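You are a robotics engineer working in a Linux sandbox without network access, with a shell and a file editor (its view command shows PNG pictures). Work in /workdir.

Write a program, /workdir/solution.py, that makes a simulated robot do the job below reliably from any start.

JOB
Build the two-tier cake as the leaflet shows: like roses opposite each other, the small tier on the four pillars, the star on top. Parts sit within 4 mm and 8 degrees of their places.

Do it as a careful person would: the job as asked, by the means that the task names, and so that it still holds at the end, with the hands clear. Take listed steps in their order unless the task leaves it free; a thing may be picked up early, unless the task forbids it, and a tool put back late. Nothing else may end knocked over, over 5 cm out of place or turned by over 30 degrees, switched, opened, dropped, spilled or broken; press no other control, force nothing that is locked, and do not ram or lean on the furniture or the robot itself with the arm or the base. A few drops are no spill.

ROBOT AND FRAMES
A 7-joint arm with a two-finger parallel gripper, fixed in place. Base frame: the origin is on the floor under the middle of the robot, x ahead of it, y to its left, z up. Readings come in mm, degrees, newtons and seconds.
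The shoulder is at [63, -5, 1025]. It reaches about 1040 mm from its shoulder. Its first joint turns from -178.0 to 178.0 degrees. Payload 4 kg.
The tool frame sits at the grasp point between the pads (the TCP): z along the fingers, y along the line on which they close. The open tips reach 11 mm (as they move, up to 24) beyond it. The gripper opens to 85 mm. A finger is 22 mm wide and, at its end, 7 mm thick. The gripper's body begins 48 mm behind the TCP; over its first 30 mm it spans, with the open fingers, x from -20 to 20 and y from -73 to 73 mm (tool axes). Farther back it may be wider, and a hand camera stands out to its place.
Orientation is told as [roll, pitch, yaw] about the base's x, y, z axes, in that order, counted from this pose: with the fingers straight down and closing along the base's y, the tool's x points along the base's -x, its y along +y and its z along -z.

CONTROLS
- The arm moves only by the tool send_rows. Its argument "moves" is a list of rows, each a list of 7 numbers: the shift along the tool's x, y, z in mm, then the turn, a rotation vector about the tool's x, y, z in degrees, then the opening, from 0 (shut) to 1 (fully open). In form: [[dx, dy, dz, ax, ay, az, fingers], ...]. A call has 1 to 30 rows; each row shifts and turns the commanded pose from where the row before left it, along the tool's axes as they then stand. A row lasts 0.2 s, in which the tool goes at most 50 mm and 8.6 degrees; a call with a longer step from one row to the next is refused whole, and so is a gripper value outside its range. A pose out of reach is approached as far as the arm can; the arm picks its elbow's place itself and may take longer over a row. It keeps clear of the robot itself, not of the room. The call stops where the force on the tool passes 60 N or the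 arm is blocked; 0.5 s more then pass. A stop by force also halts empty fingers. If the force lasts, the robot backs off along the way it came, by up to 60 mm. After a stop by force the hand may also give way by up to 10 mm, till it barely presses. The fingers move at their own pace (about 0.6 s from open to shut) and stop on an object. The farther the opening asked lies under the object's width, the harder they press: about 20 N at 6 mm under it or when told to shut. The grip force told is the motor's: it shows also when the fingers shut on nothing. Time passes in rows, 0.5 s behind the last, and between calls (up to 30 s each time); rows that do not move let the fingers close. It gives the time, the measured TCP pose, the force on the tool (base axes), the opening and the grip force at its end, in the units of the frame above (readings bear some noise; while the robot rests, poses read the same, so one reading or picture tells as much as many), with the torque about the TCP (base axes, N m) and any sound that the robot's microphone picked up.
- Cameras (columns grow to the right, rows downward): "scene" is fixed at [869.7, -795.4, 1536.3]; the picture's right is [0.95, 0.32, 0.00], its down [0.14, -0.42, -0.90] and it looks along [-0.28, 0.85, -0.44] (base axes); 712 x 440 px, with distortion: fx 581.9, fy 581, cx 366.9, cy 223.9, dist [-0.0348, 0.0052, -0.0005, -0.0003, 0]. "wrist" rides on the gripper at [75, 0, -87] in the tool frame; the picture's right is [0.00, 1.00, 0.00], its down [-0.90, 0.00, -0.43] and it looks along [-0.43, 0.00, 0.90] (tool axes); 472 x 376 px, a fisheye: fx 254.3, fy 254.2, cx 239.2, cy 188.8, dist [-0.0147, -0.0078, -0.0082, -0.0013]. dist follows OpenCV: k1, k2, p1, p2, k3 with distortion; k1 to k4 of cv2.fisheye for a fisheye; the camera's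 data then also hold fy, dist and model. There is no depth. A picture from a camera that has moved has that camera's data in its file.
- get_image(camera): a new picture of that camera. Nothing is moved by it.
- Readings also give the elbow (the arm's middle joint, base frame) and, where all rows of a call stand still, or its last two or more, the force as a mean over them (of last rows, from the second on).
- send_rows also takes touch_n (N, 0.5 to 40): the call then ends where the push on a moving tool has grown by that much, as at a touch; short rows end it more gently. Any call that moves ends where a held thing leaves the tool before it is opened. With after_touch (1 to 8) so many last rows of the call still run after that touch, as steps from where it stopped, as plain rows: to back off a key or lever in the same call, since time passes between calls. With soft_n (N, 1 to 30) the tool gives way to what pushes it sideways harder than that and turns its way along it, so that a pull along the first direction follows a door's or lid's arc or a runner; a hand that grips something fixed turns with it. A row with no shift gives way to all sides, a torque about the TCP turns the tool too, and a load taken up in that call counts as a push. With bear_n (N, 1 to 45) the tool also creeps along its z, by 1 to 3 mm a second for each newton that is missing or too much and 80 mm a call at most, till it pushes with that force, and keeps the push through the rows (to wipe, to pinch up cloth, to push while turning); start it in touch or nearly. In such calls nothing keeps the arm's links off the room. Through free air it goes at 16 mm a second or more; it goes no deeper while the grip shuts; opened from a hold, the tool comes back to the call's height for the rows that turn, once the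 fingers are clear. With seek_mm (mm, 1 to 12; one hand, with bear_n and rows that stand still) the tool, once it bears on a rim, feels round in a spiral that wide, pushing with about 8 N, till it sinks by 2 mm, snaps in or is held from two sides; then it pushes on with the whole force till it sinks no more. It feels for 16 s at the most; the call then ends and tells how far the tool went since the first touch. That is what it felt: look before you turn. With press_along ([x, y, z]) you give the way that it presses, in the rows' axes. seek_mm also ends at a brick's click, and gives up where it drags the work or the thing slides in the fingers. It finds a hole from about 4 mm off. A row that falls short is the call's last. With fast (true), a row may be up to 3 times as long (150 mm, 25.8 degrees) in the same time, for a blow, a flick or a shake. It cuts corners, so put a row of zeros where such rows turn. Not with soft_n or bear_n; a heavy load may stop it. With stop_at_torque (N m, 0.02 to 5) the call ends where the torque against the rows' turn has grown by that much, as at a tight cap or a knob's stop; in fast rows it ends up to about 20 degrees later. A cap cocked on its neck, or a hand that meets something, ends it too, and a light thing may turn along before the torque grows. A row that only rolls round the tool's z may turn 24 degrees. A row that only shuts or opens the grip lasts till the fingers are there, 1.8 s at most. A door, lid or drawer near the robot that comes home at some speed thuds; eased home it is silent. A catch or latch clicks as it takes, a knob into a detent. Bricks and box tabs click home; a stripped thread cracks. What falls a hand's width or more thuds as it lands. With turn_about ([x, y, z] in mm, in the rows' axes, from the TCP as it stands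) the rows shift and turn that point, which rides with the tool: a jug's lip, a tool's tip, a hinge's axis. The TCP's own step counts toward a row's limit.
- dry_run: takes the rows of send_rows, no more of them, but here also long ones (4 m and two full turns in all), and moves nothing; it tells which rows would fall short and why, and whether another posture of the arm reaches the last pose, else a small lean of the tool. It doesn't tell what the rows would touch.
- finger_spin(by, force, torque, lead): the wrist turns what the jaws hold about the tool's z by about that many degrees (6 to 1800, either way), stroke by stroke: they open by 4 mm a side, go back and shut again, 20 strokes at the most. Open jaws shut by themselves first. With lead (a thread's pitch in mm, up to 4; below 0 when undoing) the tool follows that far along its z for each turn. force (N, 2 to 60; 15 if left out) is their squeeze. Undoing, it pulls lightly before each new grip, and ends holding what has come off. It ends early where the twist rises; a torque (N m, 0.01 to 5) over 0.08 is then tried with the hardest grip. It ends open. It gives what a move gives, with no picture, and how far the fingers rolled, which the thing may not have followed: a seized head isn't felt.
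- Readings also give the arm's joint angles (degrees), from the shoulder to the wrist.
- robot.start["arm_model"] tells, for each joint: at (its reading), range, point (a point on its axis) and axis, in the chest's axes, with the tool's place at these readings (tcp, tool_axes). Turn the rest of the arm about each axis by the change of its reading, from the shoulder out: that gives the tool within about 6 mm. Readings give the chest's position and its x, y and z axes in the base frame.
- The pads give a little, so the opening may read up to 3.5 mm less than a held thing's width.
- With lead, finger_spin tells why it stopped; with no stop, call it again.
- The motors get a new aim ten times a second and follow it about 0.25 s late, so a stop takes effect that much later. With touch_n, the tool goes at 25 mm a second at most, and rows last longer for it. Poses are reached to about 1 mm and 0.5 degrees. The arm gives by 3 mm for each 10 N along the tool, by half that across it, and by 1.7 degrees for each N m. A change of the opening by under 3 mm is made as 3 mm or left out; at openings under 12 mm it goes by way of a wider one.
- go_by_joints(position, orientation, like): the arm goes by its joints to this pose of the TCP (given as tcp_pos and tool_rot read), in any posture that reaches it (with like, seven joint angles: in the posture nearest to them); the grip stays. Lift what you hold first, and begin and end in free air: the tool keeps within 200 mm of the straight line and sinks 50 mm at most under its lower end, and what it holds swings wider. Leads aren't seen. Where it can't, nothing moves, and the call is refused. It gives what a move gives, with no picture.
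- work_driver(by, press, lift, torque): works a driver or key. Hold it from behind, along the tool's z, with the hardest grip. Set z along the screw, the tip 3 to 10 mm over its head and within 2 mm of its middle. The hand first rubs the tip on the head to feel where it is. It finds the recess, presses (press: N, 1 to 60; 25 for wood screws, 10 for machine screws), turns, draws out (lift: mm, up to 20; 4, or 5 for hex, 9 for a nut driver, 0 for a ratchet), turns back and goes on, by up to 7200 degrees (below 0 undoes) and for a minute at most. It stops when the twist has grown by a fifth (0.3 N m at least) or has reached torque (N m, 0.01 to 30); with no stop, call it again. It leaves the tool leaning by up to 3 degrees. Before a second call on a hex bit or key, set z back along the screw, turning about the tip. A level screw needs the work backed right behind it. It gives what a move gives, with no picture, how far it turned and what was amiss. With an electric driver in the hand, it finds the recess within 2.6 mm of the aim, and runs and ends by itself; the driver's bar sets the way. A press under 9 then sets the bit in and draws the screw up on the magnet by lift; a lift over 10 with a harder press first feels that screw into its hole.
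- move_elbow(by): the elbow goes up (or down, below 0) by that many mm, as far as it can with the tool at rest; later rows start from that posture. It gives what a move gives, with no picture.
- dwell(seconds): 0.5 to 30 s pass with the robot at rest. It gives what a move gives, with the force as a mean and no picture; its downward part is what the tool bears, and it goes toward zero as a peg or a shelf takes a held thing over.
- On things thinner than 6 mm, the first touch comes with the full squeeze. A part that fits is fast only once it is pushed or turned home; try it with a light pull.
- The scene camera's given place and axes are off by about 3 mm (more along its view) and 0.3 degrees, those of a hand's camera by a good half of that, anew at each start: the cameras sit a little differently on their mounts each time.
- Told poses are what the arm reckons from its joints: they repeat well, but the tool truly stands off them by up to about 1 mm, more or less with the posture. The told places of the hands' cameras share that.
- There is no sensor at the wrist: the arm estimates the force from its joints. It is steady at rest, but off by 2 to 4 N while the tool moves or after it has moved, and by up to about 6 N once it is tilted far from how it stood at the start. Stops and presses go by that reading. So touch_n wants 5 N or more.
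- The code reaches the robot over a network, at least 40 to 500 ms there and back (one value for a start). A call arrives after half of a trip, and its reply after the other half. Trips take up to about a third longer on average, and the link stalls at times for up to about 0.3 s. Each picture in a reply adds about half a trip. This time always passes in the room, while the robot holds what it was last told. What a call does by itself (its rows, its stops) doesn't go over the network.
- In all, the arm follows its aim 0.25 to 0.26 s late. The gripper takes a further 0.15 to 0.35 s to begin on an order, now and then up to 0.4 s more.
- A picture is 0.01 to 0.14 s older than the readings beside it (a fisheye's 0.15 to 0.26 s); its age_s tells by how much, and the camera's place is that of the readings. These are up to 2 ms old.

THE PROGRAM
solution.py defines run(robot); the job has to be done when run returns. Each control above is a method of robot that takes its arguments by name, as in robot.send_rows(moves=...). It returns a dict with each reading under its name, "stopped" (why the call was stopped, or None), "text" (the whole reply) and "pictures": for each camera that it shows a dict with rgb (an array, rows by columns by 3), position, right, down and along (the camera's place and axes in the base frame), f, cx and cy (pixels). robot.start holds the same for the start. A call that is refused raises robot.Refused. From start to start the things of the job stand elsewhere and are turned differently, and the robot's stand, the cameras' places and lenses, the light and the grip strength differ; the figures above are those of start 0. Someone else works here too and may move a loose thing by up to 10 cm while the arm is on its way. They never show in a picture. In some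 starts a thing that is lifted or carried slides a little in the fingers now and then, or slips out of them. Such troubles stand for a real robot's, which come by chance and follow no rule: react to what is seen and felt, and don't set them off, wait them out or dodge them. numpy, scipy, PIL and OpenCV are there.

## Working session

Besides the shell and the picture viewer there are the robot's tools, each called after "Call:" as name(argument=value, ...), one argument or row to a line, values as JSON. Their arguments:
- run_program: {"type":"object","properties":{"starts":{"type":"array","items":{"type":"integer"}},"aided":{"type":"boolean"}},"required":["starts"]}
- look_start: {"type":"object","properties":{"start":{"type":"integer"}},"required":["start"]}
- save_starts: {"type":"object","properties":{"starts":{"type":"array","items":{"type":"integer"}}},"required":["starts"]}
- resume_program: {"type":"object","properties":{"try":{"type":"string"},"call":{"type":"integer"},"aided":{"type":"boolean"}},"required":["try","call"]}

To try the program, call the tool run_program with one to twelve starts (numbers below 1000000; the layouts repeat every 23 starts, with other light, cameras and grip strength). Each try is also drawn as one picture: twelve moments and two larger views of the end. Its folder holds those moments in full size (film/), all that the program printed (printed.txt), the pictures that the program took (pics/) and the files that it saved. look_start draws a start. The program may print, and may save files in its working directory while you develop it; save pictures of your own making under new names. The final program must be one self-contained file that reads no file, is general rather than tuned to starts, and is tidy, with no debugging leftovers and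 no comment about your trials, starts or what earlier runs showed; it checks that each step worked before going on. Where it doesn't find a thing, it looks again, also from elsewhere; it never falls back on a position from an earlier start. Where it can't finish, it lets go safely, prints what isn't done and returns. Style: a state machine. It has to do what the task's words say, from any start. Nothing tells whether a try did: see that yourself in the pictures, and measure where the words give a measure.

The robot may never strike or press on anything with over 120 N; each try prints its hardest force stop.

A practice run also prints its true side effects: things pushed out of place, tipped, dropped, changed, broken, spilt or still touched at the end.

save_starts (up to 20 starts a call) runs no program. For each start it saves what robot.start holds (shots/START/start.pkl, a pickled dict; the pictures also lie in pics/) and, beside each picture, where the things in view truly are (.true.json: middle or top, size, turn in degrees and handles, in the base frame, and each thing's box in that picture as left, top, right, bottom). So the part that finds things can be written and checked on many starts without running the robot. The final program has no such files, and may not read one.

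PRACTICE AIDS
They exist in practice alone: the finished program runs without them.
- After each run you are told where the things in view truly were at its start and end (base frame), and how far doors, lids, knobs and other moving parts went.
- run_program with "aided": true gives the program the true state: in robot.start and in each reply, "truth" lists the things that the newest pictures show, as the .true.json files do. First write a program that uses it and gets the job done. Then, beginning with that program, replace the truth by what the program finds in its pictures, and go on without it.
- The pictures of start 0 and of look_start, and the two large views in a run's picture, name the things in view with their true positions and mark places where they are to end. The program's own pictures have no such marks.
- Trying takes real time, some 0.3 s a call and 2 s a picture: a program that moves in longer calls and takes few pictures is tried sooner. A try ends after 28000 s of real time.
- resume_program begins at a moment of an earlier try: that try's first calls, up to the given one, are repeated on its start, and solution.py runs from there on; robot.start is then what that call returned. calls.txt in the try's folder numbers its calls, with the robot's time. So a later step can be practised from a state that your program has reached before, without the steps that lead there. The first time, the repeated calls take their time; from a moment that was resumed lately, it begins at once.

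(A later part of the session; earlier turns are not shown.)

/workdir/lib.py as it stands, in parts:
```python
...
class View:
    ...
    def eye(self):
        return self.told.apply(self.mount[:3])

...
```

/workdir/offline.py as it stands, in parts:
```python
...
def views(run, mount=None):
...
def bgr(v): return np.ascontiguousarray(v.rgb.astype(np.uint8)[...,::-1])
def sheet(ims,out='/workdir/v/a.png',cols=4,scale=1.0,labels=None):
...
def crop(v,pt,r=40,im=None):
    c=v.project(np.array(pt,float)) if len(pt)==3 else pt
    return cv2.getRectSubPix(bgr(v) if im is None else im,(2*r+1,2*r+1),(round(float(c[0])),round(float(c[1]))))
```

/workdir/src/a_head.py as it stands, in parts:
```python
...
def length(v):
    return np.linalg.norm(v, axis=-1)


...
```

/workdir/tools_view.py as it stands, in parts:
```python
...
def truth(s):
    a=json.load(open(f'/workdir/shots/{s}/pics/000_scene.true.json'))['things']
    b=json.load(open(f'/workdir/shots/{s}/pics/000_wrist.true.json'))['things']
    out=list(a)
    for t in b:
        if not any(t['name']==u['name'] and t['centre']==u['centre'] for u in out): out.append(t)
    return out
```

```bash
cd /workdir && cat src/e_see.py dev/hooks.py dev/survey.py offline.py mk.sh
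```

```text
# --------------------------------------------------------------------------------------
# Finding the cakes, the rack and the leaflet
# --------------------------------------------------------------------------------------
def top_view(view, frame, reach, pitch, image=None):
    """The picture laid onto the frame's x-y plane: (points, values, visible)."""
    steps = np.arange(-reach, reach + pitch / 2, pitch)
    points = frame.p + steps[None, :, None] * frame.R[:, 0] + steps[:, None, None] * frame.R[:, 1]
    return points, view.sample(view.rgb if image is None else image, points), view.sees(points)


def dark_spot(view, point, diameter, slack=3.0):
    """The middle of the round, level hole of that size near the point, or None."""
    pitch = diameter / 24
    points, rgb, visible = top_view(view, Pose(point, np.eye(3)), diameter + slack, pitch)
    grey = rgb.mean(-1)
    near = length(points - point) < diameter / 2 + slack
    if not visible[near].all():
        return None
    dark, light = np.percentile(grey[near], 4), np.percentile(grey[visible], 70)
    if dark > 0.8 * light:
        return None
    labels, count = ndimage.label(grey < (dark + light) / 2)
    for label in range(1, count + 1):
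        inside = points[labels == label]
        size = 2 * pitch * np.sqrt(len(inside) / np.pi)
        middle = inside.mean(0)
        if (0.65 < size / diameter < 1.35 and length(middle - point) < slack
                and length(inside - middle).max() < 0.65 * size + 0.4):
            return middle
    return None


def dark_dots(view, height):
    """Where small dark dots on a lighter ground would lie, were they at that height."""
    grey = cv2.GaussianBlur(view.rgb.mean(-1), (0, 0), 0.6)
    ground = cv2.morphologyEx(grey, cv2.MORPH_CLOSE, np.ones((25, 25), np.uint8))
    mask = ((grey < 0.68 * ground) & (ground > 70)).astype(np.uint8)
    _, _, stats, middles = cv2.connectedComponentsWithStats(mask)
    area, box = stats[1:, 4], stats[1:, 2] * stats[1:, 3]
    middles = middles[1:][(area >= 4) & (area < 600) & (area > 0.45 * box)]
    middles = middles[view.ray(middles)[:, 2] < -0.15]
    points = view.on_plane(middles, height * Z)
    return points[view.sees(points)] if len(points) else points


def fit_level(model, seen):
    """The level pose that lays the model's points onto the seen ones, and the worst miss."""
    a, b = model - model.mean(0), seen - seen.mean(0)
    rotation = turn(Z, np.degrees(np.arctan2(np.cross(a, b)[:, 2].sum(), dot(a, b).sum())))
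    pose = Pose(seen.mean(0) - rotation @ model.mean(0), rotation)
    return pose, length(pose.apply(model) - seen).max()


def match_pattern(pattern, dots, least, slack=4.0):
    """Level poses under which at least that many of the pattern's points fall on dots."""
    found = []
    spacing = length(dots[:, None] - dots[None])
    for pair in itertools.combinations(range(len(pattern)), 2):
        model = pattern[list(pair)]
        for ends in np.argwhere(np.abs(spacing - length(model[1] - model[0])) < slack):
            pose = fit_level(model, dots[ends])[0]
            gaps = length(pose.apply(pattern)[:, None] - dots[None])
            hit = gaps.min(1) < slack
            if hit.sum() >= least:
                pose, miss = fit_level(pattern[hit], dots[gaps.argmin(1)[hit]])
                found.append((-hit.sum(), miss, pose))
    return [pose for _, _, pose in sorted(found, key=lambda entry: entry[:2])]


def nearest_quarter(pose, yaw):
    """The fourfold symmetric pose, turned by quarters to lie nearest to that yaw."""
    return Pose(pose.p, turn(Z, yaw + wrap(pose.yaw - yaw, 90.0)))


CAKE_HOLES = flat(ROSE_HOLES + PILLAR_HOLES)
CAKE_HOLE_SIZES = [ROSE_HOLE] * 4 + [PILLAR_HOLE] * 4


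def cake_holes(view, cake, slack=3.0):
    """The open holes of the large tier that show: {index: place}."""
    spots = {index: dark_spot(view, point, CAKE_HOLE_SIZES[index], slack)
             for index, point in enumerate(cake.apply(CAKE_HOLES))}
    return {index: spot for index, spot in spots.items() if spot is not None}


def find_cake(view, height, yaw=0.0):
    """The pose of the large tier's top, from at least four open holes."""
    best, most = None, 3
    for guess in match_pattern(CAKE_HOLES, dark_dots(view, height), 4, 5.0)[:12]:
        guess = nearest_quarter(guess, yaw)
        holes = cake_holes(view, guess, 5.0)
        if len(holes) > most and is_icing(view, guess.apply(ring(45.0))):
            pose, miss = fit_level(CAKE_HOLES[list(holes)], np.array(list(holes.values())))
            if miss < 4:
                best, most = pose, len(holes)
    return best


def is_icing(view, points):
    """Whether the points look plain and pale."""
    seen = view.sees(points)
    if seen.sum() < 6:
        return False
    rgb = view.sample(view.rgb, points[seen])
    pale = (rgb.min(-1) > 0.55 * rgb.max(-1)) & (rgb.mean(-1) > 0.6 * np.median(rgb.mean(-1)))
    return pale.mean() > 0.75 and np.median(rgb.mean(-1)) > np.median(view.rgb.mean(-1))


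def calibrate(views, cake):
    """Fits the camera's seat (in place) and the large tier's pose to its holes in all views."""
    mount, sightings = views[0].mount, []
    for view in views:
        holes = cake_holes(view, cake, 7.0)
        if len(holes) >= 5:
            sightings.append((view, list(holes), view.project(np.array(list(holes.values())))))
    if len(sightings) < 3:
        raise Trouble("the large tier's holes do not show in enough pictures")

    def misses(values):
        mount[:] = values[:6]
        pose, slips = level_pose(*values[6:10]), values[10:].reshape(-1, 3)
        parts = [(view.project(pose.apply(CAKE_HOLES[index]) + slip) - pixels).ravel() / 0.2
                 for (view, index, pixels), slip in zip(sightings, slips)]
        return np.concatenate(parts + [values[:3] / 1.8, values[3:6] / 0.2, slips.ravel() / 0.3])

    fit = least_squares(misses, np.r_[mount, cake.p, cake.yaw, np.zeros(3 * len(sightings))],
                        loss="soft_l1", f_scale=2.0)
    mount[:] = fit.x[:6]
    return level_pose(*fit.x[6:10]), np.sqrt(np.mean(fit.fun ** 2))


def blueness(view):
    rgb = view.rgb + 4
    return (rgb[..., 2] - rgb[..., 0]) / (rgb[..., 2] + rgb[..., 0])


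def find_rack(view, counter, cake):
    """The bench frame, from the rack's row of rose sockets on its blue top."""
    left, right, front, back = RACK_OUTLINE
    top = flat(list(itertools.product(np.linspace(left + 7, right - 7, 18),
                                      np.linspace(front + 7, -20, 6))))
    around = flat([(x, front - 28) for x in np.linspace(left, right, 12)]
                  + [(x, y) for x in (left - 14, right + 14) for y in np.linspace(front, -20, 6)])
    sockets, blue = flat(RACK_ROSE_SOCKETS), blueness(view)
    dots = dark_dots(view, counter + RACK_HEIGHT)
    best, best_score = None, 0.08
    for guess in match_pattern(sockets, dots[view.sample(blue, dots + 8 * X) > 0.03], 2, 3.0):
        if guess.local(cake.p)[0] > 0 or view.sees(guess.apply(top)).mean() < 0.7:
            continue
        score = (np.percentile(view.sample(blue, guess.apply(top)), 15)
                 - np.percentile(view.sample(blue, guess.apply(around)), 30))
        if score > best_score + 0.01:
            best, best_score = guess, score
    return None if best is None else best.shifted(-RACK_HEIGHT * Z)


def refine_rack(views, bench):
    """The bench frame fitted to the rose sockets in several views, or None."""
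    sockets, model, seen = flat(RACK_ROSE_SOCKETS) + RACK_HEIGHT * Z, [], []
    for view, socket in itertools.product(views, sockets):
        point = bench.apply(socket)
        if angle_between(view.eye - point, Z) < 35:
            spot = dark_spot(view, point, ROSE_HOLE, 6.0)
            if spot is not None:
                model.append(socket)
                seen.append(spot)
    if len(np.unique(model, axis=0)) < 2:
        return None
    return fit_level(np.array(model), np.array(seen))[0]


def beads(view, guess, radius):
    """How well a ring of pink beads shows around the guess: their redness over the icing's."""
    rgb = view.rgb + 4
    red = (rgb[..., 0] - rgb[..., 1]) / (rgb[..., 0] + rgb[..., 1])
    on, inside = guess + ring(radius, 60), guess + ring(radius - 10, 60)
    seen = view.sees(on) & view.sees(inside)
    if seen.sum() < 20:
        return 0.0
    return float(np.median((view.sample(red, on) - view.sample(red, inside))[seen]))


def find_tier_top(view, height):
    """The star's hole in the small tier's top at that height, or None."""
    dots = [dot_ for dot_ in dark_dots(view, height)
            if is_icing(view, dot_ + ring(25.0)) and beads(view, dot_, TIER_RADIUS - 4) > 0.012]
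    spots = [dark_spot(view, dot_, ROSE_HOLE + 0.5) for dot_ in dots]
    spots = [spot for spot in spots if spot is not None]
    return max(spots, key=lambda spot: beads(view, spot, TIER_RADIUS - 4), default=None)


def find_tier(views, base, yaw):
    """The pose of the small tier's underside, which is at the height base, or None."""
    tops = [(view, find_tier_top(view, base + TIER_HEIGHT)) for view in views]
    tops = [(view, top) for view, top in tops if top is not None]
    if not tops:
        return None
    middle = np.median([top for _, top in tops], axis=0) - TIER_HEIGHT * Z
    plate, radius, turns = middle + PLATE_THICKNESS * Z, length(PILLAR_HOLES[0]), []
    for view, top in tops:
        centre = np.r_[top[:2], plate[2]]
        for point in dark_dots(view, plate[2]):
            spot = dark_spot(view, point, PLATE_HOLE) if abs(length(point - centre) - radius) < 4 \
                else None
            if spot is not None:
                turns.append(wrap(bearing(spot - centre) - 45 - yaw, 90.0))
    if len(turns) < 2:
        return None
    turns = turns[0] + wrap(np.array(turns) - turns[0], 90.0)
    return level_pose(*middle, yaw + np.mean(turns[np.abs(turns - np.median(turns)) < 3]))




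# ===== development hooks =====
import pickle as _pk
np.set_printoptions(precision=1, suppress=True, linewidth=200)
_LOG = []
_STATE = {'call': 0, 'truth': None, 'tag': ''}
class _Spy:
    def __init__(s, robot): s._r = robot; s.start = robot.start; s.Refused = robot.Refused
    def __getattr__(s, name):
        f = getattr(s._r, name)
        def call(**k):
            _STATE['call'] += 1
            o = f(**k)
            if 'truth' in o: _STATE['truth'] = o['truth']
            if name == 'dry_run':
                if 'fall short' in o['text']: print('   dry:', o['text'][:260])
            elif name != 'get_image':
                _STATE['last'] = {a: b for a, b in o.items() if a not in ('pictures', 'truth')}
                _CALLS.append('%d %s n=%s %s t=%s p=%s r=%s F=%s T=%s w=%s g=%s j=%s %s %s' % (_STATE['call'], name, len(k.get('moves', [])), {a: b for a, b in k.items() if a != 'moves'}, o.get('time_s'), o.get('tcp_pos'), o.get('tool_rot'), o.get('ft_force'), o.get('ft_torque'), o.get('grip_width'), o.get('grip_force'), o.get('joint angles'), o.get('stopped'), [l for l in o['text'].split('\n') if l.split(':')[0] not in _STD]))
                extra = [l for l in o['text'].split('\n') if l.split(':')[0] not in _STD and 'joints allow' not in l]
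                if o.get('stopped') or extra: print('   call', _STATE['call'], 'stopped', o.get('stopped'), extra, o.get('ft_force'))
            return o
        return call
_CALLS = []
_STD = ('time_s', 'tcp_pos', 'tool_rot', 'ft_force', 'ft_torque', 'grip_width', 'grip_force', 'joint angles', 'elbow', 'chest position', 'chest axes')
_look = Arm.look
def _spy_look(self):
    v = _look(self)
    import inspect
    v.tag = _STATE['tag'] or '/'.join(f.function for f in inspect.stack()[1:4][::-1])
    v.n = len(_LOG)
    _LOG.append(dict(tag=v.tag, call=_STATE['call'], rgb=v.rgb.astype(np.uint8), told=tuple(v.told), tool=tuple(v.tool), opening=v.opening, focal=v.focal, centre=v.centre, lens=v.lens, mount=self.mount.copy(), truth=_STATE['truth'], last=_STATE.get('last')))
    return v
Arm.look = _spy_look
def _save():
    _pk.dump(_LOG, open('views.pkl', 'wb'))
    open('moves.txt', 'w').write('\n'.join(_CALLS))
def run(robot):
    robot=_Spy(robot); a=Arm(robot); K=a.kinematics
    T=robot.start['truth']; T=T['things'] if isinstance(T,dict) else T
    st=[t for t in T if 'star' in t['name']][0]['centre']; B=level_pose(st[0],st[1],850,-45)
    big=np.array([t for t in T if 'large' in t['name']][0]['centre']); big[2]=932
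    def nat(p,tilt,twist=0,az=None):
        o=K.outward(p) if az is None else heading(az)
        return Pose(np.array(p,float),axes(-Z*cos(tilt)+o*sin(tilt),o)@turn(Z,twist))
    def go(g):
        q1,s=K.solve(*stacked([g])); n=40
        if not np.isfinite(s[0]): return False
        q0=K.solve(*stacked([a.aim]))[0] if np.isfinite(K.strain([a.aim])[0]) else a.joints[None]
        sh=np.linspace(0,1,n+1)[:,None]
        Rs=K.rotations(q0+sh*(q1-q0)); Rs[-1]=g.R
        path=[Pose(p,R) for p,R in zip(a.aim.p+sh*(g.p-a.aim.p),Rs)][1:]
        ok=a.reaches(path); r=a.glide(path)
        return r
    def shot(tag,g):
        if go(g): _STATE['tag']=tag; a.look()
    o=K.outward(a.pose.p)
    shot('first',nat(K.shoulder*[1,1,0]+o*350+Z*1180,20))
    for u in (-541,-300,-80,90): shot('survey',nat(B.apply([u,-10,300]),10,az=45))
    def aimed(target,dist,tilt,az,twist):
        R=nat(target,tilt,twist,az).R
        look=unit(R@a.camera.R@[0,-.2,1])
        return Pose(target-look*dist-R@a.camera.p,R)
    go(nat(big+Z*200,10))
    for d,tilt,az,tw in [(210,15,45,0),(230,15,45,80),(230,15,45,-80),(220,40,45,0),(240,35,-25,-60)]:
        shot('calib',aimed(big,d,tilt,az,tw))
    go(nat(big+Z*200,10))
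    shot('tier',aimed(B.apply([-541,0,70]),220,15,45,0))
    go(nat(big+Z*200,10))
    for t in T:
        if 'rose' in t['name']:
            c=np.array(t['centre']); az=bearing(K.outward(c))
            for off,tilt in ((0,25),(-70,25),(70,25)):
                R=nat(c,tilt,0).R; eye=c+Z*275+heading(az+90)*off-heading(az)*15
                shot('rose',Pose(eye-R@a.camera.p,R))
    _save()
import pickle, glob, json, numpy as np, cv2
import lib
from lib import *
np.set_printoptions(precision=1, suppress=True, linewidth=200)
def views(run, mount=None):
    if not run.startswith('runs'): run=glob.glob('/workdir/runs/%s_*'%run)[0]
    L=pickle.load(open(run+'/views.pkl','rb')); out=[]
    for n,d in enumerate(L):
        v=View.__new__(View); v.rgb=d['rgb'].astype(np.float32); v.told=Pose(*d['told']); v.tool=Pose(*d['tool']); v.opening=d['opening']
        v.focal,v.centre,v.lens=d['focal'],d['centre'],d['lens']; v.mount=d['mount'] if mount is None else mount; v.tag=d['tag']; v.n=n; v.call=d['call']; v.last=d['last']
        t=d['truth']; v.truth=t['things'] if isinstance(t,dict) else t
        out.append(v)
    return out
def bgr(v): return np.ascontiguousarray(v.rgb.astype(np.uint8)[...,::-1])
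def sheet(ims,out='/workdir/v/a.png',cols=4,scale=1.0,labels=None):
    ims=[cv2.resize(i,None,fx=scale,fy=scale,interpolation=cv2.INTER_CUBIC if scale>1 else cv2.INTER_AREA) for i in ims]
    ims=[i if i.ndim==3 else cv2.cvtColor(i,cv2.COLOR_GRAY2BGR) for i in ims]
    if labels:
        for i,l in zip(ims,labels): cv2.putText(i,str(l),(3,13),0,.45,(0,0,0),3); cv2.putText(i,str(l),(3,13),0,.45,(0,255,0),1)
    h=max(i.shape[0] for i in ims); w=max(i.shape[1] for i in ims)
    ims=[cv2.copyMakeBorder(i,0,h-i.shape[0],0,w-i.shape[1],0) for i in ims]
    while len(ims)%cols: ims.append(np.zeros_like(ims[0]))
    cv2.imwrite(out,np.vstack([np.hstack(ims[i:i+cols]) for i in range(0,len(ims),cols)]))
def crop(v,pt,r=40,im=None):
    c=v.project(np.array(pt,float)) if len(pt)==3 else pt
    return cv2.getRectSubPix(bgr(v) if im is None else im,(2*r+1,2*r+1),(round(float(c[0])),round(float(c[1]))))
#!/bin/bash
# usage: mk.sh [extra files]  -> solution.py (and lib.py for offline use)
cd /workdir; cat src/[a-w]_*.py > lib.py; cat lib.py "$@" > solution.py; python3 -m py_compile solution.py
```

```bash
cd /workdir && cat t1.py && python3 t1.py 2>&1 | tail -50; ls runs; ls runs/007_start23; ls shots/0 shots/0/*; cat tools_view.py camlib.py mont.py
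```

```text
from offline import *
import time
def tr(V,name):
    for v in V:
        for t in v.truth or []:
            if name in t['name']: return t
np.set_printoptions(precision=2)
for run in sorted(glob.glob('runs/00[67]_*')):
    m=np.zeros(6); V=views(run,m); t0=time.time()
    T=tr(V,'large'); cs=[find_cake(v,932,-45) for v in V]
    n=sum(c is not None for c in cs); bad=sum(c is not None and length(c.p[:2]-T['centre'][:2])>8 for c in cs)
    cv=[v for v in V if v.tag in('calib',)]+V[2:3]
    cake,rms=calibrate(cv,cs[2])
    print(run,'first',cs[0] is not None,n,len(V),bad,len(cv),'err',cake.p-[*T['centre'][:2],932],round(wrap(cake.yaw-T['yaw'],90),1),'rms %.2f'%rms,m)
    S=tr(V,'star')['centre']; rs=[find_rack(v,cake.p[2]-82,cake) for v in V[:5]]
    b=refine_rack(V[2:5],[r for r in rs if r is not None][-1])
    print('    rack',[None if r is None else (r.p[:2]-S[:2]).round(1).tolist() for r in rs],b.p[:2]-S[:2],round(b.yaw,2))
    t=find_tier([v for v in V if v.tag in('tier',)]+V[1:2],cake.p[2]-82+45,-45); S=tr(V,'small')['centre']
    print('    tier',None if t is None else (t.p[:2]-S[:2],round(t.yaw,2)),[ (i,(x[:2]-S[:2]).round(1).tolist()) for i,x in enumerate(find_tier_top(v,947) for v in V) if x is not None], round(time.time()-t0,1))
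runs/006_start8 first True 12 22 0 5 err [-0.16 -0.5  -0.03] 0.4 rms 0.32 [ 1.52  0.82 -0.7  -0.19  0.05  0.05]
    rack [[0.9, 1.3], None, None, [0.4, 0.8], [0.5, 0.7]] [0.36 0.68] -45.08
    tier (array([-0.08, -0.5 ]), np.float64(-45.03)) [(1, [-0.2, -0.5]), (2, [0.2, -0.0]), (4, [416.7, -474.6]), (5, [-0.5, 0.2]), (9, [0.0, -0.4]), (17, [494.5, -165.9])] 8.3
runs/007_start23 first True 10 22 0 6 err [-0.11 -0.87 -0.88] 0.0 rms 0.34 [ 0.01  0.24 -3.99 -0.11  0.04  0.09]
    rack [None, None, None, [-0.0, 1.6], [1.2, 1.0]] [0.28 1.27] -44.97
    tier (array([0.32, 0.09]), np.float64(-44.82)) [(0, [-0.1, -0.7]), (1, [0.4, 0.2]), (2, [0.5, -1.4]), (4, [1.1, -1.3]), (6, [242.9, -301.9]), (7, [1.4, -2.2]), (9, [0.3, 0.1])] 7.4
runs/007_start26 first True 11 23 0 6 err [ 0.35  1.16 -0.42] -0.1 rms 0.54 [ 1.02 -1.52 -1.51 -0.13  0.17 -0.03]
    rack [[0.2, 2.0], None, [1.0, 4.8], [0.5, 2.4], [0.6, 2.0]] [0.75 2.22] -45.23
    tier (array([0.23, 0.39]), np.float64(-45.05)) [(1, [0.2, 0.5]), (2, [1.3, 1.1]), (5, [1.1, -0.4]), (6, [-0.6, 1.3]), (8, [0.6, -0.1]), (10, [0.3, 0.3])] 8.1
runs/007_start30 first True 10 22 0 5 err [-0.08  0.61  0.5 ] -0.2 rms 0.38 [-1.46 -1.14  2.46 -0.02  0.09 -0.04]
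    rack [[0.9, 2.9], None, [1.2, 2.7], [1.0, 2.7], [1.2, 2.0]] [1.12 2.41] -45.05
    tier (array([0.11, 0.48]), np.float64(-44.91)) [(0, [0.3, -0.4]), (1, [-0.1, 1.0]), (2, [0.6, 0.0]), (4, [418.1, -473.8]), (5, [-0.2, 0.7]), (7, [272.1, -338.5]), (9, [0.3, -0.0])] 6.7
runs/007_start34 first True 12 22 0 5 err [-0.31 -0.27 -0.53] 0.1 rms 0.31 [-0.41 -0.94 -0.43 -0.2   0.03  0.01]
    rack [None, None, [1.1, 1.5], [-0.0, 1.2], [-0.5, 1.2]] [-0.05  1.37] -44.91
    tier (array([ 0.06, -0.15]), np.float64(-44.72)) [(0, [370.5, -430.6]), (2, [0.1, -0.9]), (5, [0.5, -1.3]), (7, [240.2, -301.2]), (9, [0.1, -0.2])] 9.2
runs/007_start35 first True 10 19 0 6 err [-0.47 -0.54 -0.56] 0.0 rms 0.33 [ 0.11  0.58 -0.16 -0.15  0.02  0.01]
    rack [[-0.6, 0.5], None, [0.0, -0.1], [-0.3, 0.3], [-0.3, -0.4]] [-0.5   0.47] -45.09
    tier (array([ 0.16, -0.26]), np.float64(-45.1)) [(0, [0.9, -2.0]), (1, [0.2, -0.1]), (2, [0.8, -0.3]), (4, [0.3, -0.6]), (6, [243.3, -298.1]), (7, [0.9, -1.4]), (9, [0.2, -0.3])] 6.4
runs/007_start39 first True 11 23 0 6 err [-0.81  0.51  0.11] -0.4 rms 0.45 [ 1.    1.29 -2.76  0.09  0.2   0.04]
    rack [[-0.4, 2.6], None, [-0.2, 1.3], [0.0, 2.4], [-0.1, 2.8]] [-0.19  2.71] -44.99
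    tier (array([-0.79,  0.29]), np.float64(-45.15)) [(0, [-0.5, 0.4]), (1, [-0.9, 0.4]), (2, [-0.8, 0.8]), (4, [416.0, -474.0]), (5, [-0.0, -0.0]), (8, [-0.9, 0.9]), (10, [-0.7, 0.2])] 8.9
runs/007_start40 first True 14 23 0 6 err [ 0.18 -0.01 -0.25] -0.0 rms 0.30 [ 0.44 -0.98 -1.69  0.01  0.08 -0.04]
    rack [[-0.2, 1.3], None, [-0.1, 1.1], [0.1, 2.1], [0.2, 2.2]] [0.04 2.05] -45.06
    tier (array([ 0.48, -0.11]), np.float64(-45.07)) [(0, [1.1, -0.6]), (1, [0.4, -0.1]), (2, [0.9, 0.1]), (5, [1.2, -0.3]), (8, [0.9, -0.3]), (10, [0.5, -0.1]), (14, [420.0, -427.2])] 10.5
runs/007_start44 first True 11 22 0 6 err [-0.51  0.25 -0.78] -0.5 rms 0.61 [ 0.41 -0.01 -1.52 -0.   -0.05  0.12]
    rack [[-0.6, 2.0], None, [0.0, 1.5], [-0.2, 1.9], [0.1, 0.5]] [-0.18  1.92] -45.03
    tier (array([-0.54,  0.78]), np.float64(-45.08)) [(0, [1.0, -1.1]), (1, [-0.5, 1.0]), (2, [0.3, 0.9]), (4, [0.4, 1.5]), (7, [1.4, 0.4]), (9, [-0.5, 0.6]), (11, [420.6, -429.0])] 12.5
002_start1
004_start1
005_start1
006_start8
007_start23
007_start26
007_start30
007_start34
007_start35
007_start39
007_start40
007_start44
calls.txt
film
film.png
moves.txt
pics
printed.txt
solution.py
views.pkl
shots/0/start.pkl

shots/0:
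pics
start.pkl

shots/0/pics:
000_scene.json
000_scene.png
000_scene.true.json
000_wrist.json
000_wrist.png
000_wrist.true.json
import pickle, cv2, numpy as np, json
def load(s): return pickle.load(open(f'/workdir/shots/{s}/start.pkl','rb'))
def truth(s):
    a=json.load(open(f'/workdir/shots/{s}/pics/000_scene.true.json'))['things']
    b=json.load(open(f'/workdir/shots/{s}/pics/000_wrist.true.json'))['things']
    out=list(a)
    for t in b:
        if not any(t['name']==u['name'] and t['centre']==u['centre'] for u in out): out.append(t)
    return out
import numpy as np, cv2, json, pickle
U=np.array([1,-1,0])/2**.5; V=np.array([1,1,0])/2**.5; UP=np.array([0,0,1.])
class Cam:
    def __init__(s,d):
        s.d=d; s.p=np.array(d['position'],float); A=np.array([d['right'],d['down'],d['along']],float)
        u,_,vt=np.linalg.svd(A); s.A=u@vt
        s.f=np.array([d['f'],d['fy']]); s.c=np.array([d['cx'],d['cy']]); s.k=np.array(d['dist'],float); s.fish=d['model']=='fisheye'; s.rgb=d.get('rgb')
    def project(s,P):
        q=(np.asarray(P,float)-s.p)@s.A.T
        if s.fish:
            r=np.hypot(q[...,0],q[...,1]); t=np.arctan2(r,q[...,2]); t2=t*t
            td=t*(1+t2*(s.k[0]+t2*(s.k[1]+t2*(s.k[2]+t2*s.k[3]))))
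            return q[...,:2]*(td/np.maximum(r,1e-9))[...,None]*s.f+s.c
        x=q[...,0]/q[...,2]; y=q[...,1]/q[...,2]; r2=x*x+y*y; k=s.k
        g=1+k[0]*r2+k[1]*r2**2+k[4]*r2**3
        return np.stack([x*g+2*k[2]*x*y+k[3]*(r2+2*x*x),y*g+k[2]*(r2+2*y*y)+2*k[3]*x*y],-1)*s.f+s.c
    def ray(s,uv):
        m=(np.asarray(uv,float)-s.c)/s.f
        if s.fish:
            td=np.linalg.norm(m,axis=-1); t=td.copy()
            for _ in range(12):
                t2=t*t; t=td/(1+t2*(s.k[0]+t2*(s.k[1]+t2*(s.k[2]+t2*s.k[3]))))
            q=np.concatenate([m*(np.sin(t)/np.maximum(td,1e-9))[...,None],np.cos(t)[...,None]],-1)
        else:
            n=m.copy()
            for _ in range(8):
                r2=(n*n).sum(-1,keepdims=True); n=m/(1+s.k[0]*r2+s.k[1]*r2*r2)
            q=np.concatenate([n,np.ones_like(n[...,:1])],-1); q/=np.linalg.norm(q,axis=-1,keepdims=True)
        return q@s.A
    def plane(s,uv,z):
        r=s.ray(uv); return s.p+r*((z-s.p[2])/r[...,2])[...,None]
    def rect(s,o,ex,ey,xr,yr,res):
        x=np.arange(xr[0],xr[1],res); y=np.arange(yr[1],yr[0],-res)
        P=o+x[None,:,None]*ex+y[:,None,None]*ey
        uv=s.project(P).astype(np.float32)
        return cv2.remap(s.rgb,uv[...,0],uv[...,1],cv2.INTER_CUBIC)
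def loadcam(path):
    d=json.load(open(path+'.json')); d['rgb']=cv2.imread(path+'.png')[...,::-1].copy(); return Cam(d)
def grid(im,xr,yr,res,step=10):
    im=im[...,::-1].copy()
    for x in range(int(np.ceil(xr[0]/step))*step,int(xr[1]),step):
        c=int(round((x-xr[0])/res)); im[::4,c:c+1]=(0,0,255)
        if x%(2*step)==0: cv2.putText(im,str(x),(c+2,12),0,.4,(0,255,0),1)
    for y in range(int(np.ceil(yr[0]/step))*step,int(yr[1]),step):
        r=int(round((yr[1]-y)/res)); im[r:r+1,::4]=(0,0,255)
        if y%(2*step)==0: cv2.putText(im,str(y),(0,r-2),0,.4,(0,255,0),1)
    return im
def triang(cams,uvs):
    M=np.zeros((3,3)); b=np.zeros(3)
    for c,uv in zip(cams,uvs):
        r=c.ray(uv); Q=np.eye(3)-np.outer(r,r); M+=Q; b+=Q@c.p
    return np.linalg.solve(M,b)
import sys,cv2,numpy as np
def mont(files,out,cols=3,scale=1.0):
    ims=[]
    for f in files:
        im=cv2.imread(f); im=cv2.resize(im,None,fx=scale,fy=scale,interpolation=cv2.INTER_CUBIC)
        cv2.putText(im,f.split('/')[-1][:-4],(5,18),0,.55,(0,255,0),2); ims.append(im)
    h=max(i.shape[0] for i in ims); w=max(i.shape[1] for i in ims)
    ims=[cv2.copyMakeBorder(i,0,h-i.shape[0],0,w-i.shape[1],0) for i in ims]
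    while len(ims)%cols: ims.append(np.zeros_like(ims[0]))
    cv2.imwrite(out,np.vstack([np.hstack(ims[i:i+cols]) for i in range(0,len(ims),cols)]))
if __name__=='__main__': mont(sys.argv[4:],sys.argv[1],int(sys.argv[2]),float(sys.argv[3]))
```

View /workdir/start0/pics/000_scene.png

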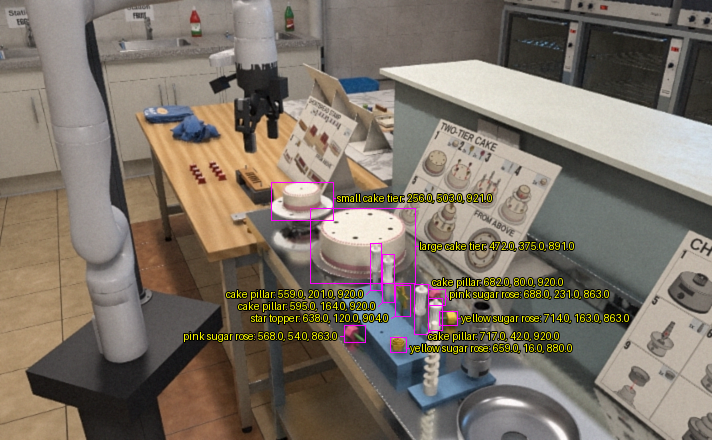

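```bash
cd /workdir && cat > t3.py <<'E'
from offline import *
ims=[];lab=[]
for run in sorted(glob.glob('runs/00[67]_*')):
    V=views(run)
    for v in V:
        if v.tag=='calib': pass
    c=[v for v in V if v.tag=='calib']
    ims.append(bgr(c[3] if len(c)>3 else c[-1])); lab.append(run[5:])
sheet(ims,cols=3,labels=lab)
E
python3 t3.py; python3 - <<'E'
import sys; sys.path.insert(0,'/workdir')
from tools_view import *
print([ (t['name'],t) for t in truth(0)][:3])
print([t['name'] for t in truth(0)])
E
```

```text
[('large cake tier', {'name': 'large cake tier', 'centre': [472.0, 375.0, 891.0], 'size': [250.0, 250.0, 82.0], 'yaw': -41.0, 'tilt': 0, 'foot_top_z': [850.0, 932.0], 'box': [310, 208, 415, 283]}), ('small cake tier', {'name': 'small cake tier', 'centre': [256.0, 503.0, 921.0], 'size': [164.0, 164.0, 52.0], 'yaw': -45.0, 'tilt': 0, 'foot_top_z': [895.0, 947.0], 'box': [271, 182, 333, 220]}), ('cake pillar', {'name': 'cake pillar', 'centre': [559.0, 201.0, 920.0], 'size': [22.0, 22.0, 130.0], 'yaw': -45.0, 'tilt': 0, 'foot_top_z': [855.0, 985.0], 'box': [370, 243, 381, 290]})]
['large cake tier', 'small cake tier', 'cake pillar', 'pink sugar rose', 'cake pillar', 'pink sugar rose', 'cake pillar', 'yellow sugar rose', 'cake pillar', 'yellow sugar rose', 'star topper']
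```

View /workdir/v/a.png

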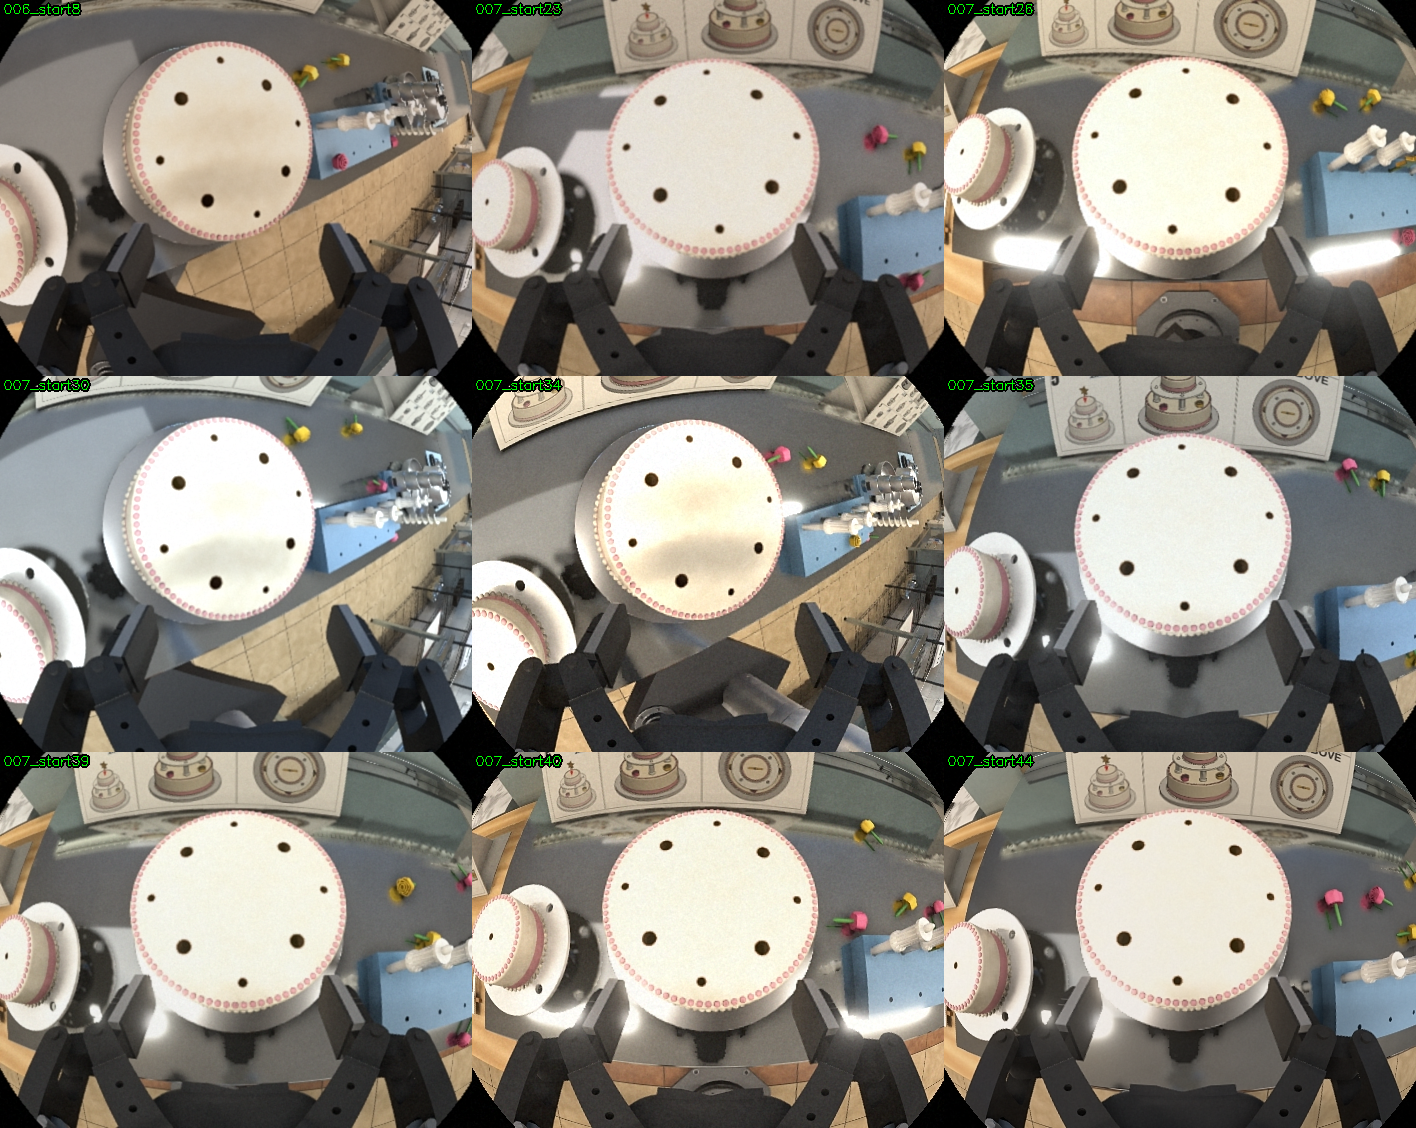

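```bash
cd /workdir && python3 - <<'E'
import cv2, numpy as np
im=cv2.imread('v/a.png')
cs=[(838,32),(1230,22),(1286,412),(292,780),(757,780),(1288,785)]
out=[cv2.resize(im[max(0,y-36):max(0,y-36)+72,x-45:x+45],None,fx=4,fy=4,interpolation=cv2.INTER_CUBIC) for x,y in cs]
cv2.imwrite('v/b.png',np.vstack([np.hstack(out[:3]),np.hstack(out[3:])]))
E
```

```text
(no output)
```

View /workdir/v/b.png

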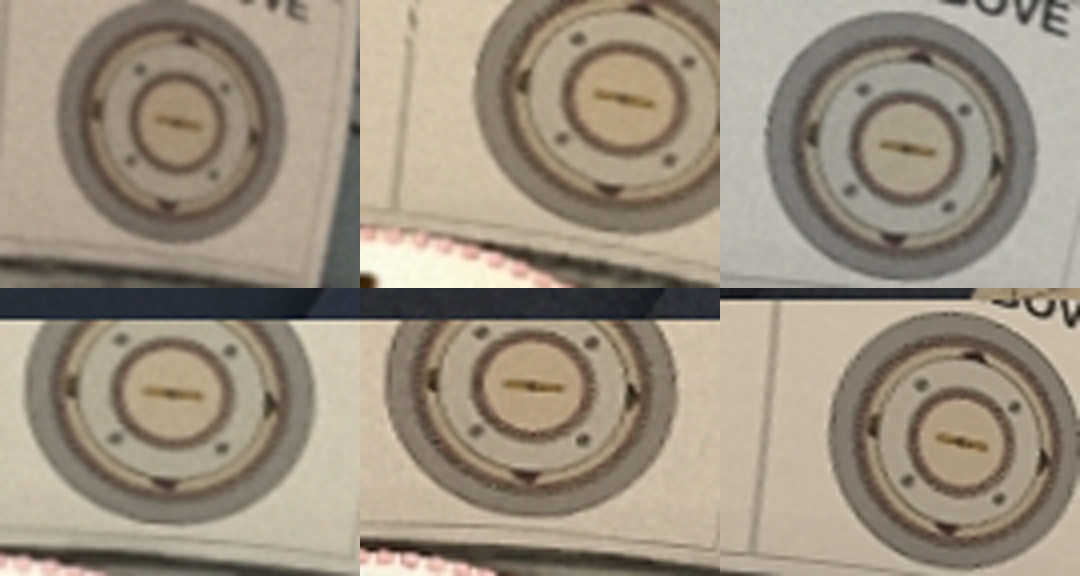

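```bash
cd /workdir && cat > t3.py <<'E'
from offline import *
ims=[];lab=[]
def maps(v):
    r,g,b=np.moveaxis(v.rgb,-1,0)
    return (np.minimum(r-g,r-g+2*(b-g)))/(r+g+40),(np.minimum(g-b,r-b))/(g+b+40),(g-np.maximum(r,b))/(g+np.maximum(r,b)+40)
for run in sorted(glob.glob('runs/00[67]_*'))[:6]:
    V=views(run); R=[v for v in V if v.tag=='rose']
    T={}
    for v in V:
        for t in v.truth or []:
            if 'rose' in t['name']: T[tuple(t['centre'])]=t
    for c,t in list(T.items())[:4]:
        v=min(R,key=lambda v:length(v.eye[:2]-np.array(c[:2])))
        m=maps(v); k=0 if 'pink' in t['name'] else 1
        im=np.clip(np.stack([m[k]*0,m[2]*700,m[k]*400],-1),0,255).astype(np.uint8)
        ims+=[crop(v,c,30),crop(v,c,30,im)]; lab+=['%s %s'%(t['tilt'],t['yaw']),'']
sheet(ims,cols=8,scale=2.8,labels=lab)
E
python3 t3.py
```

```text
(no output)
```

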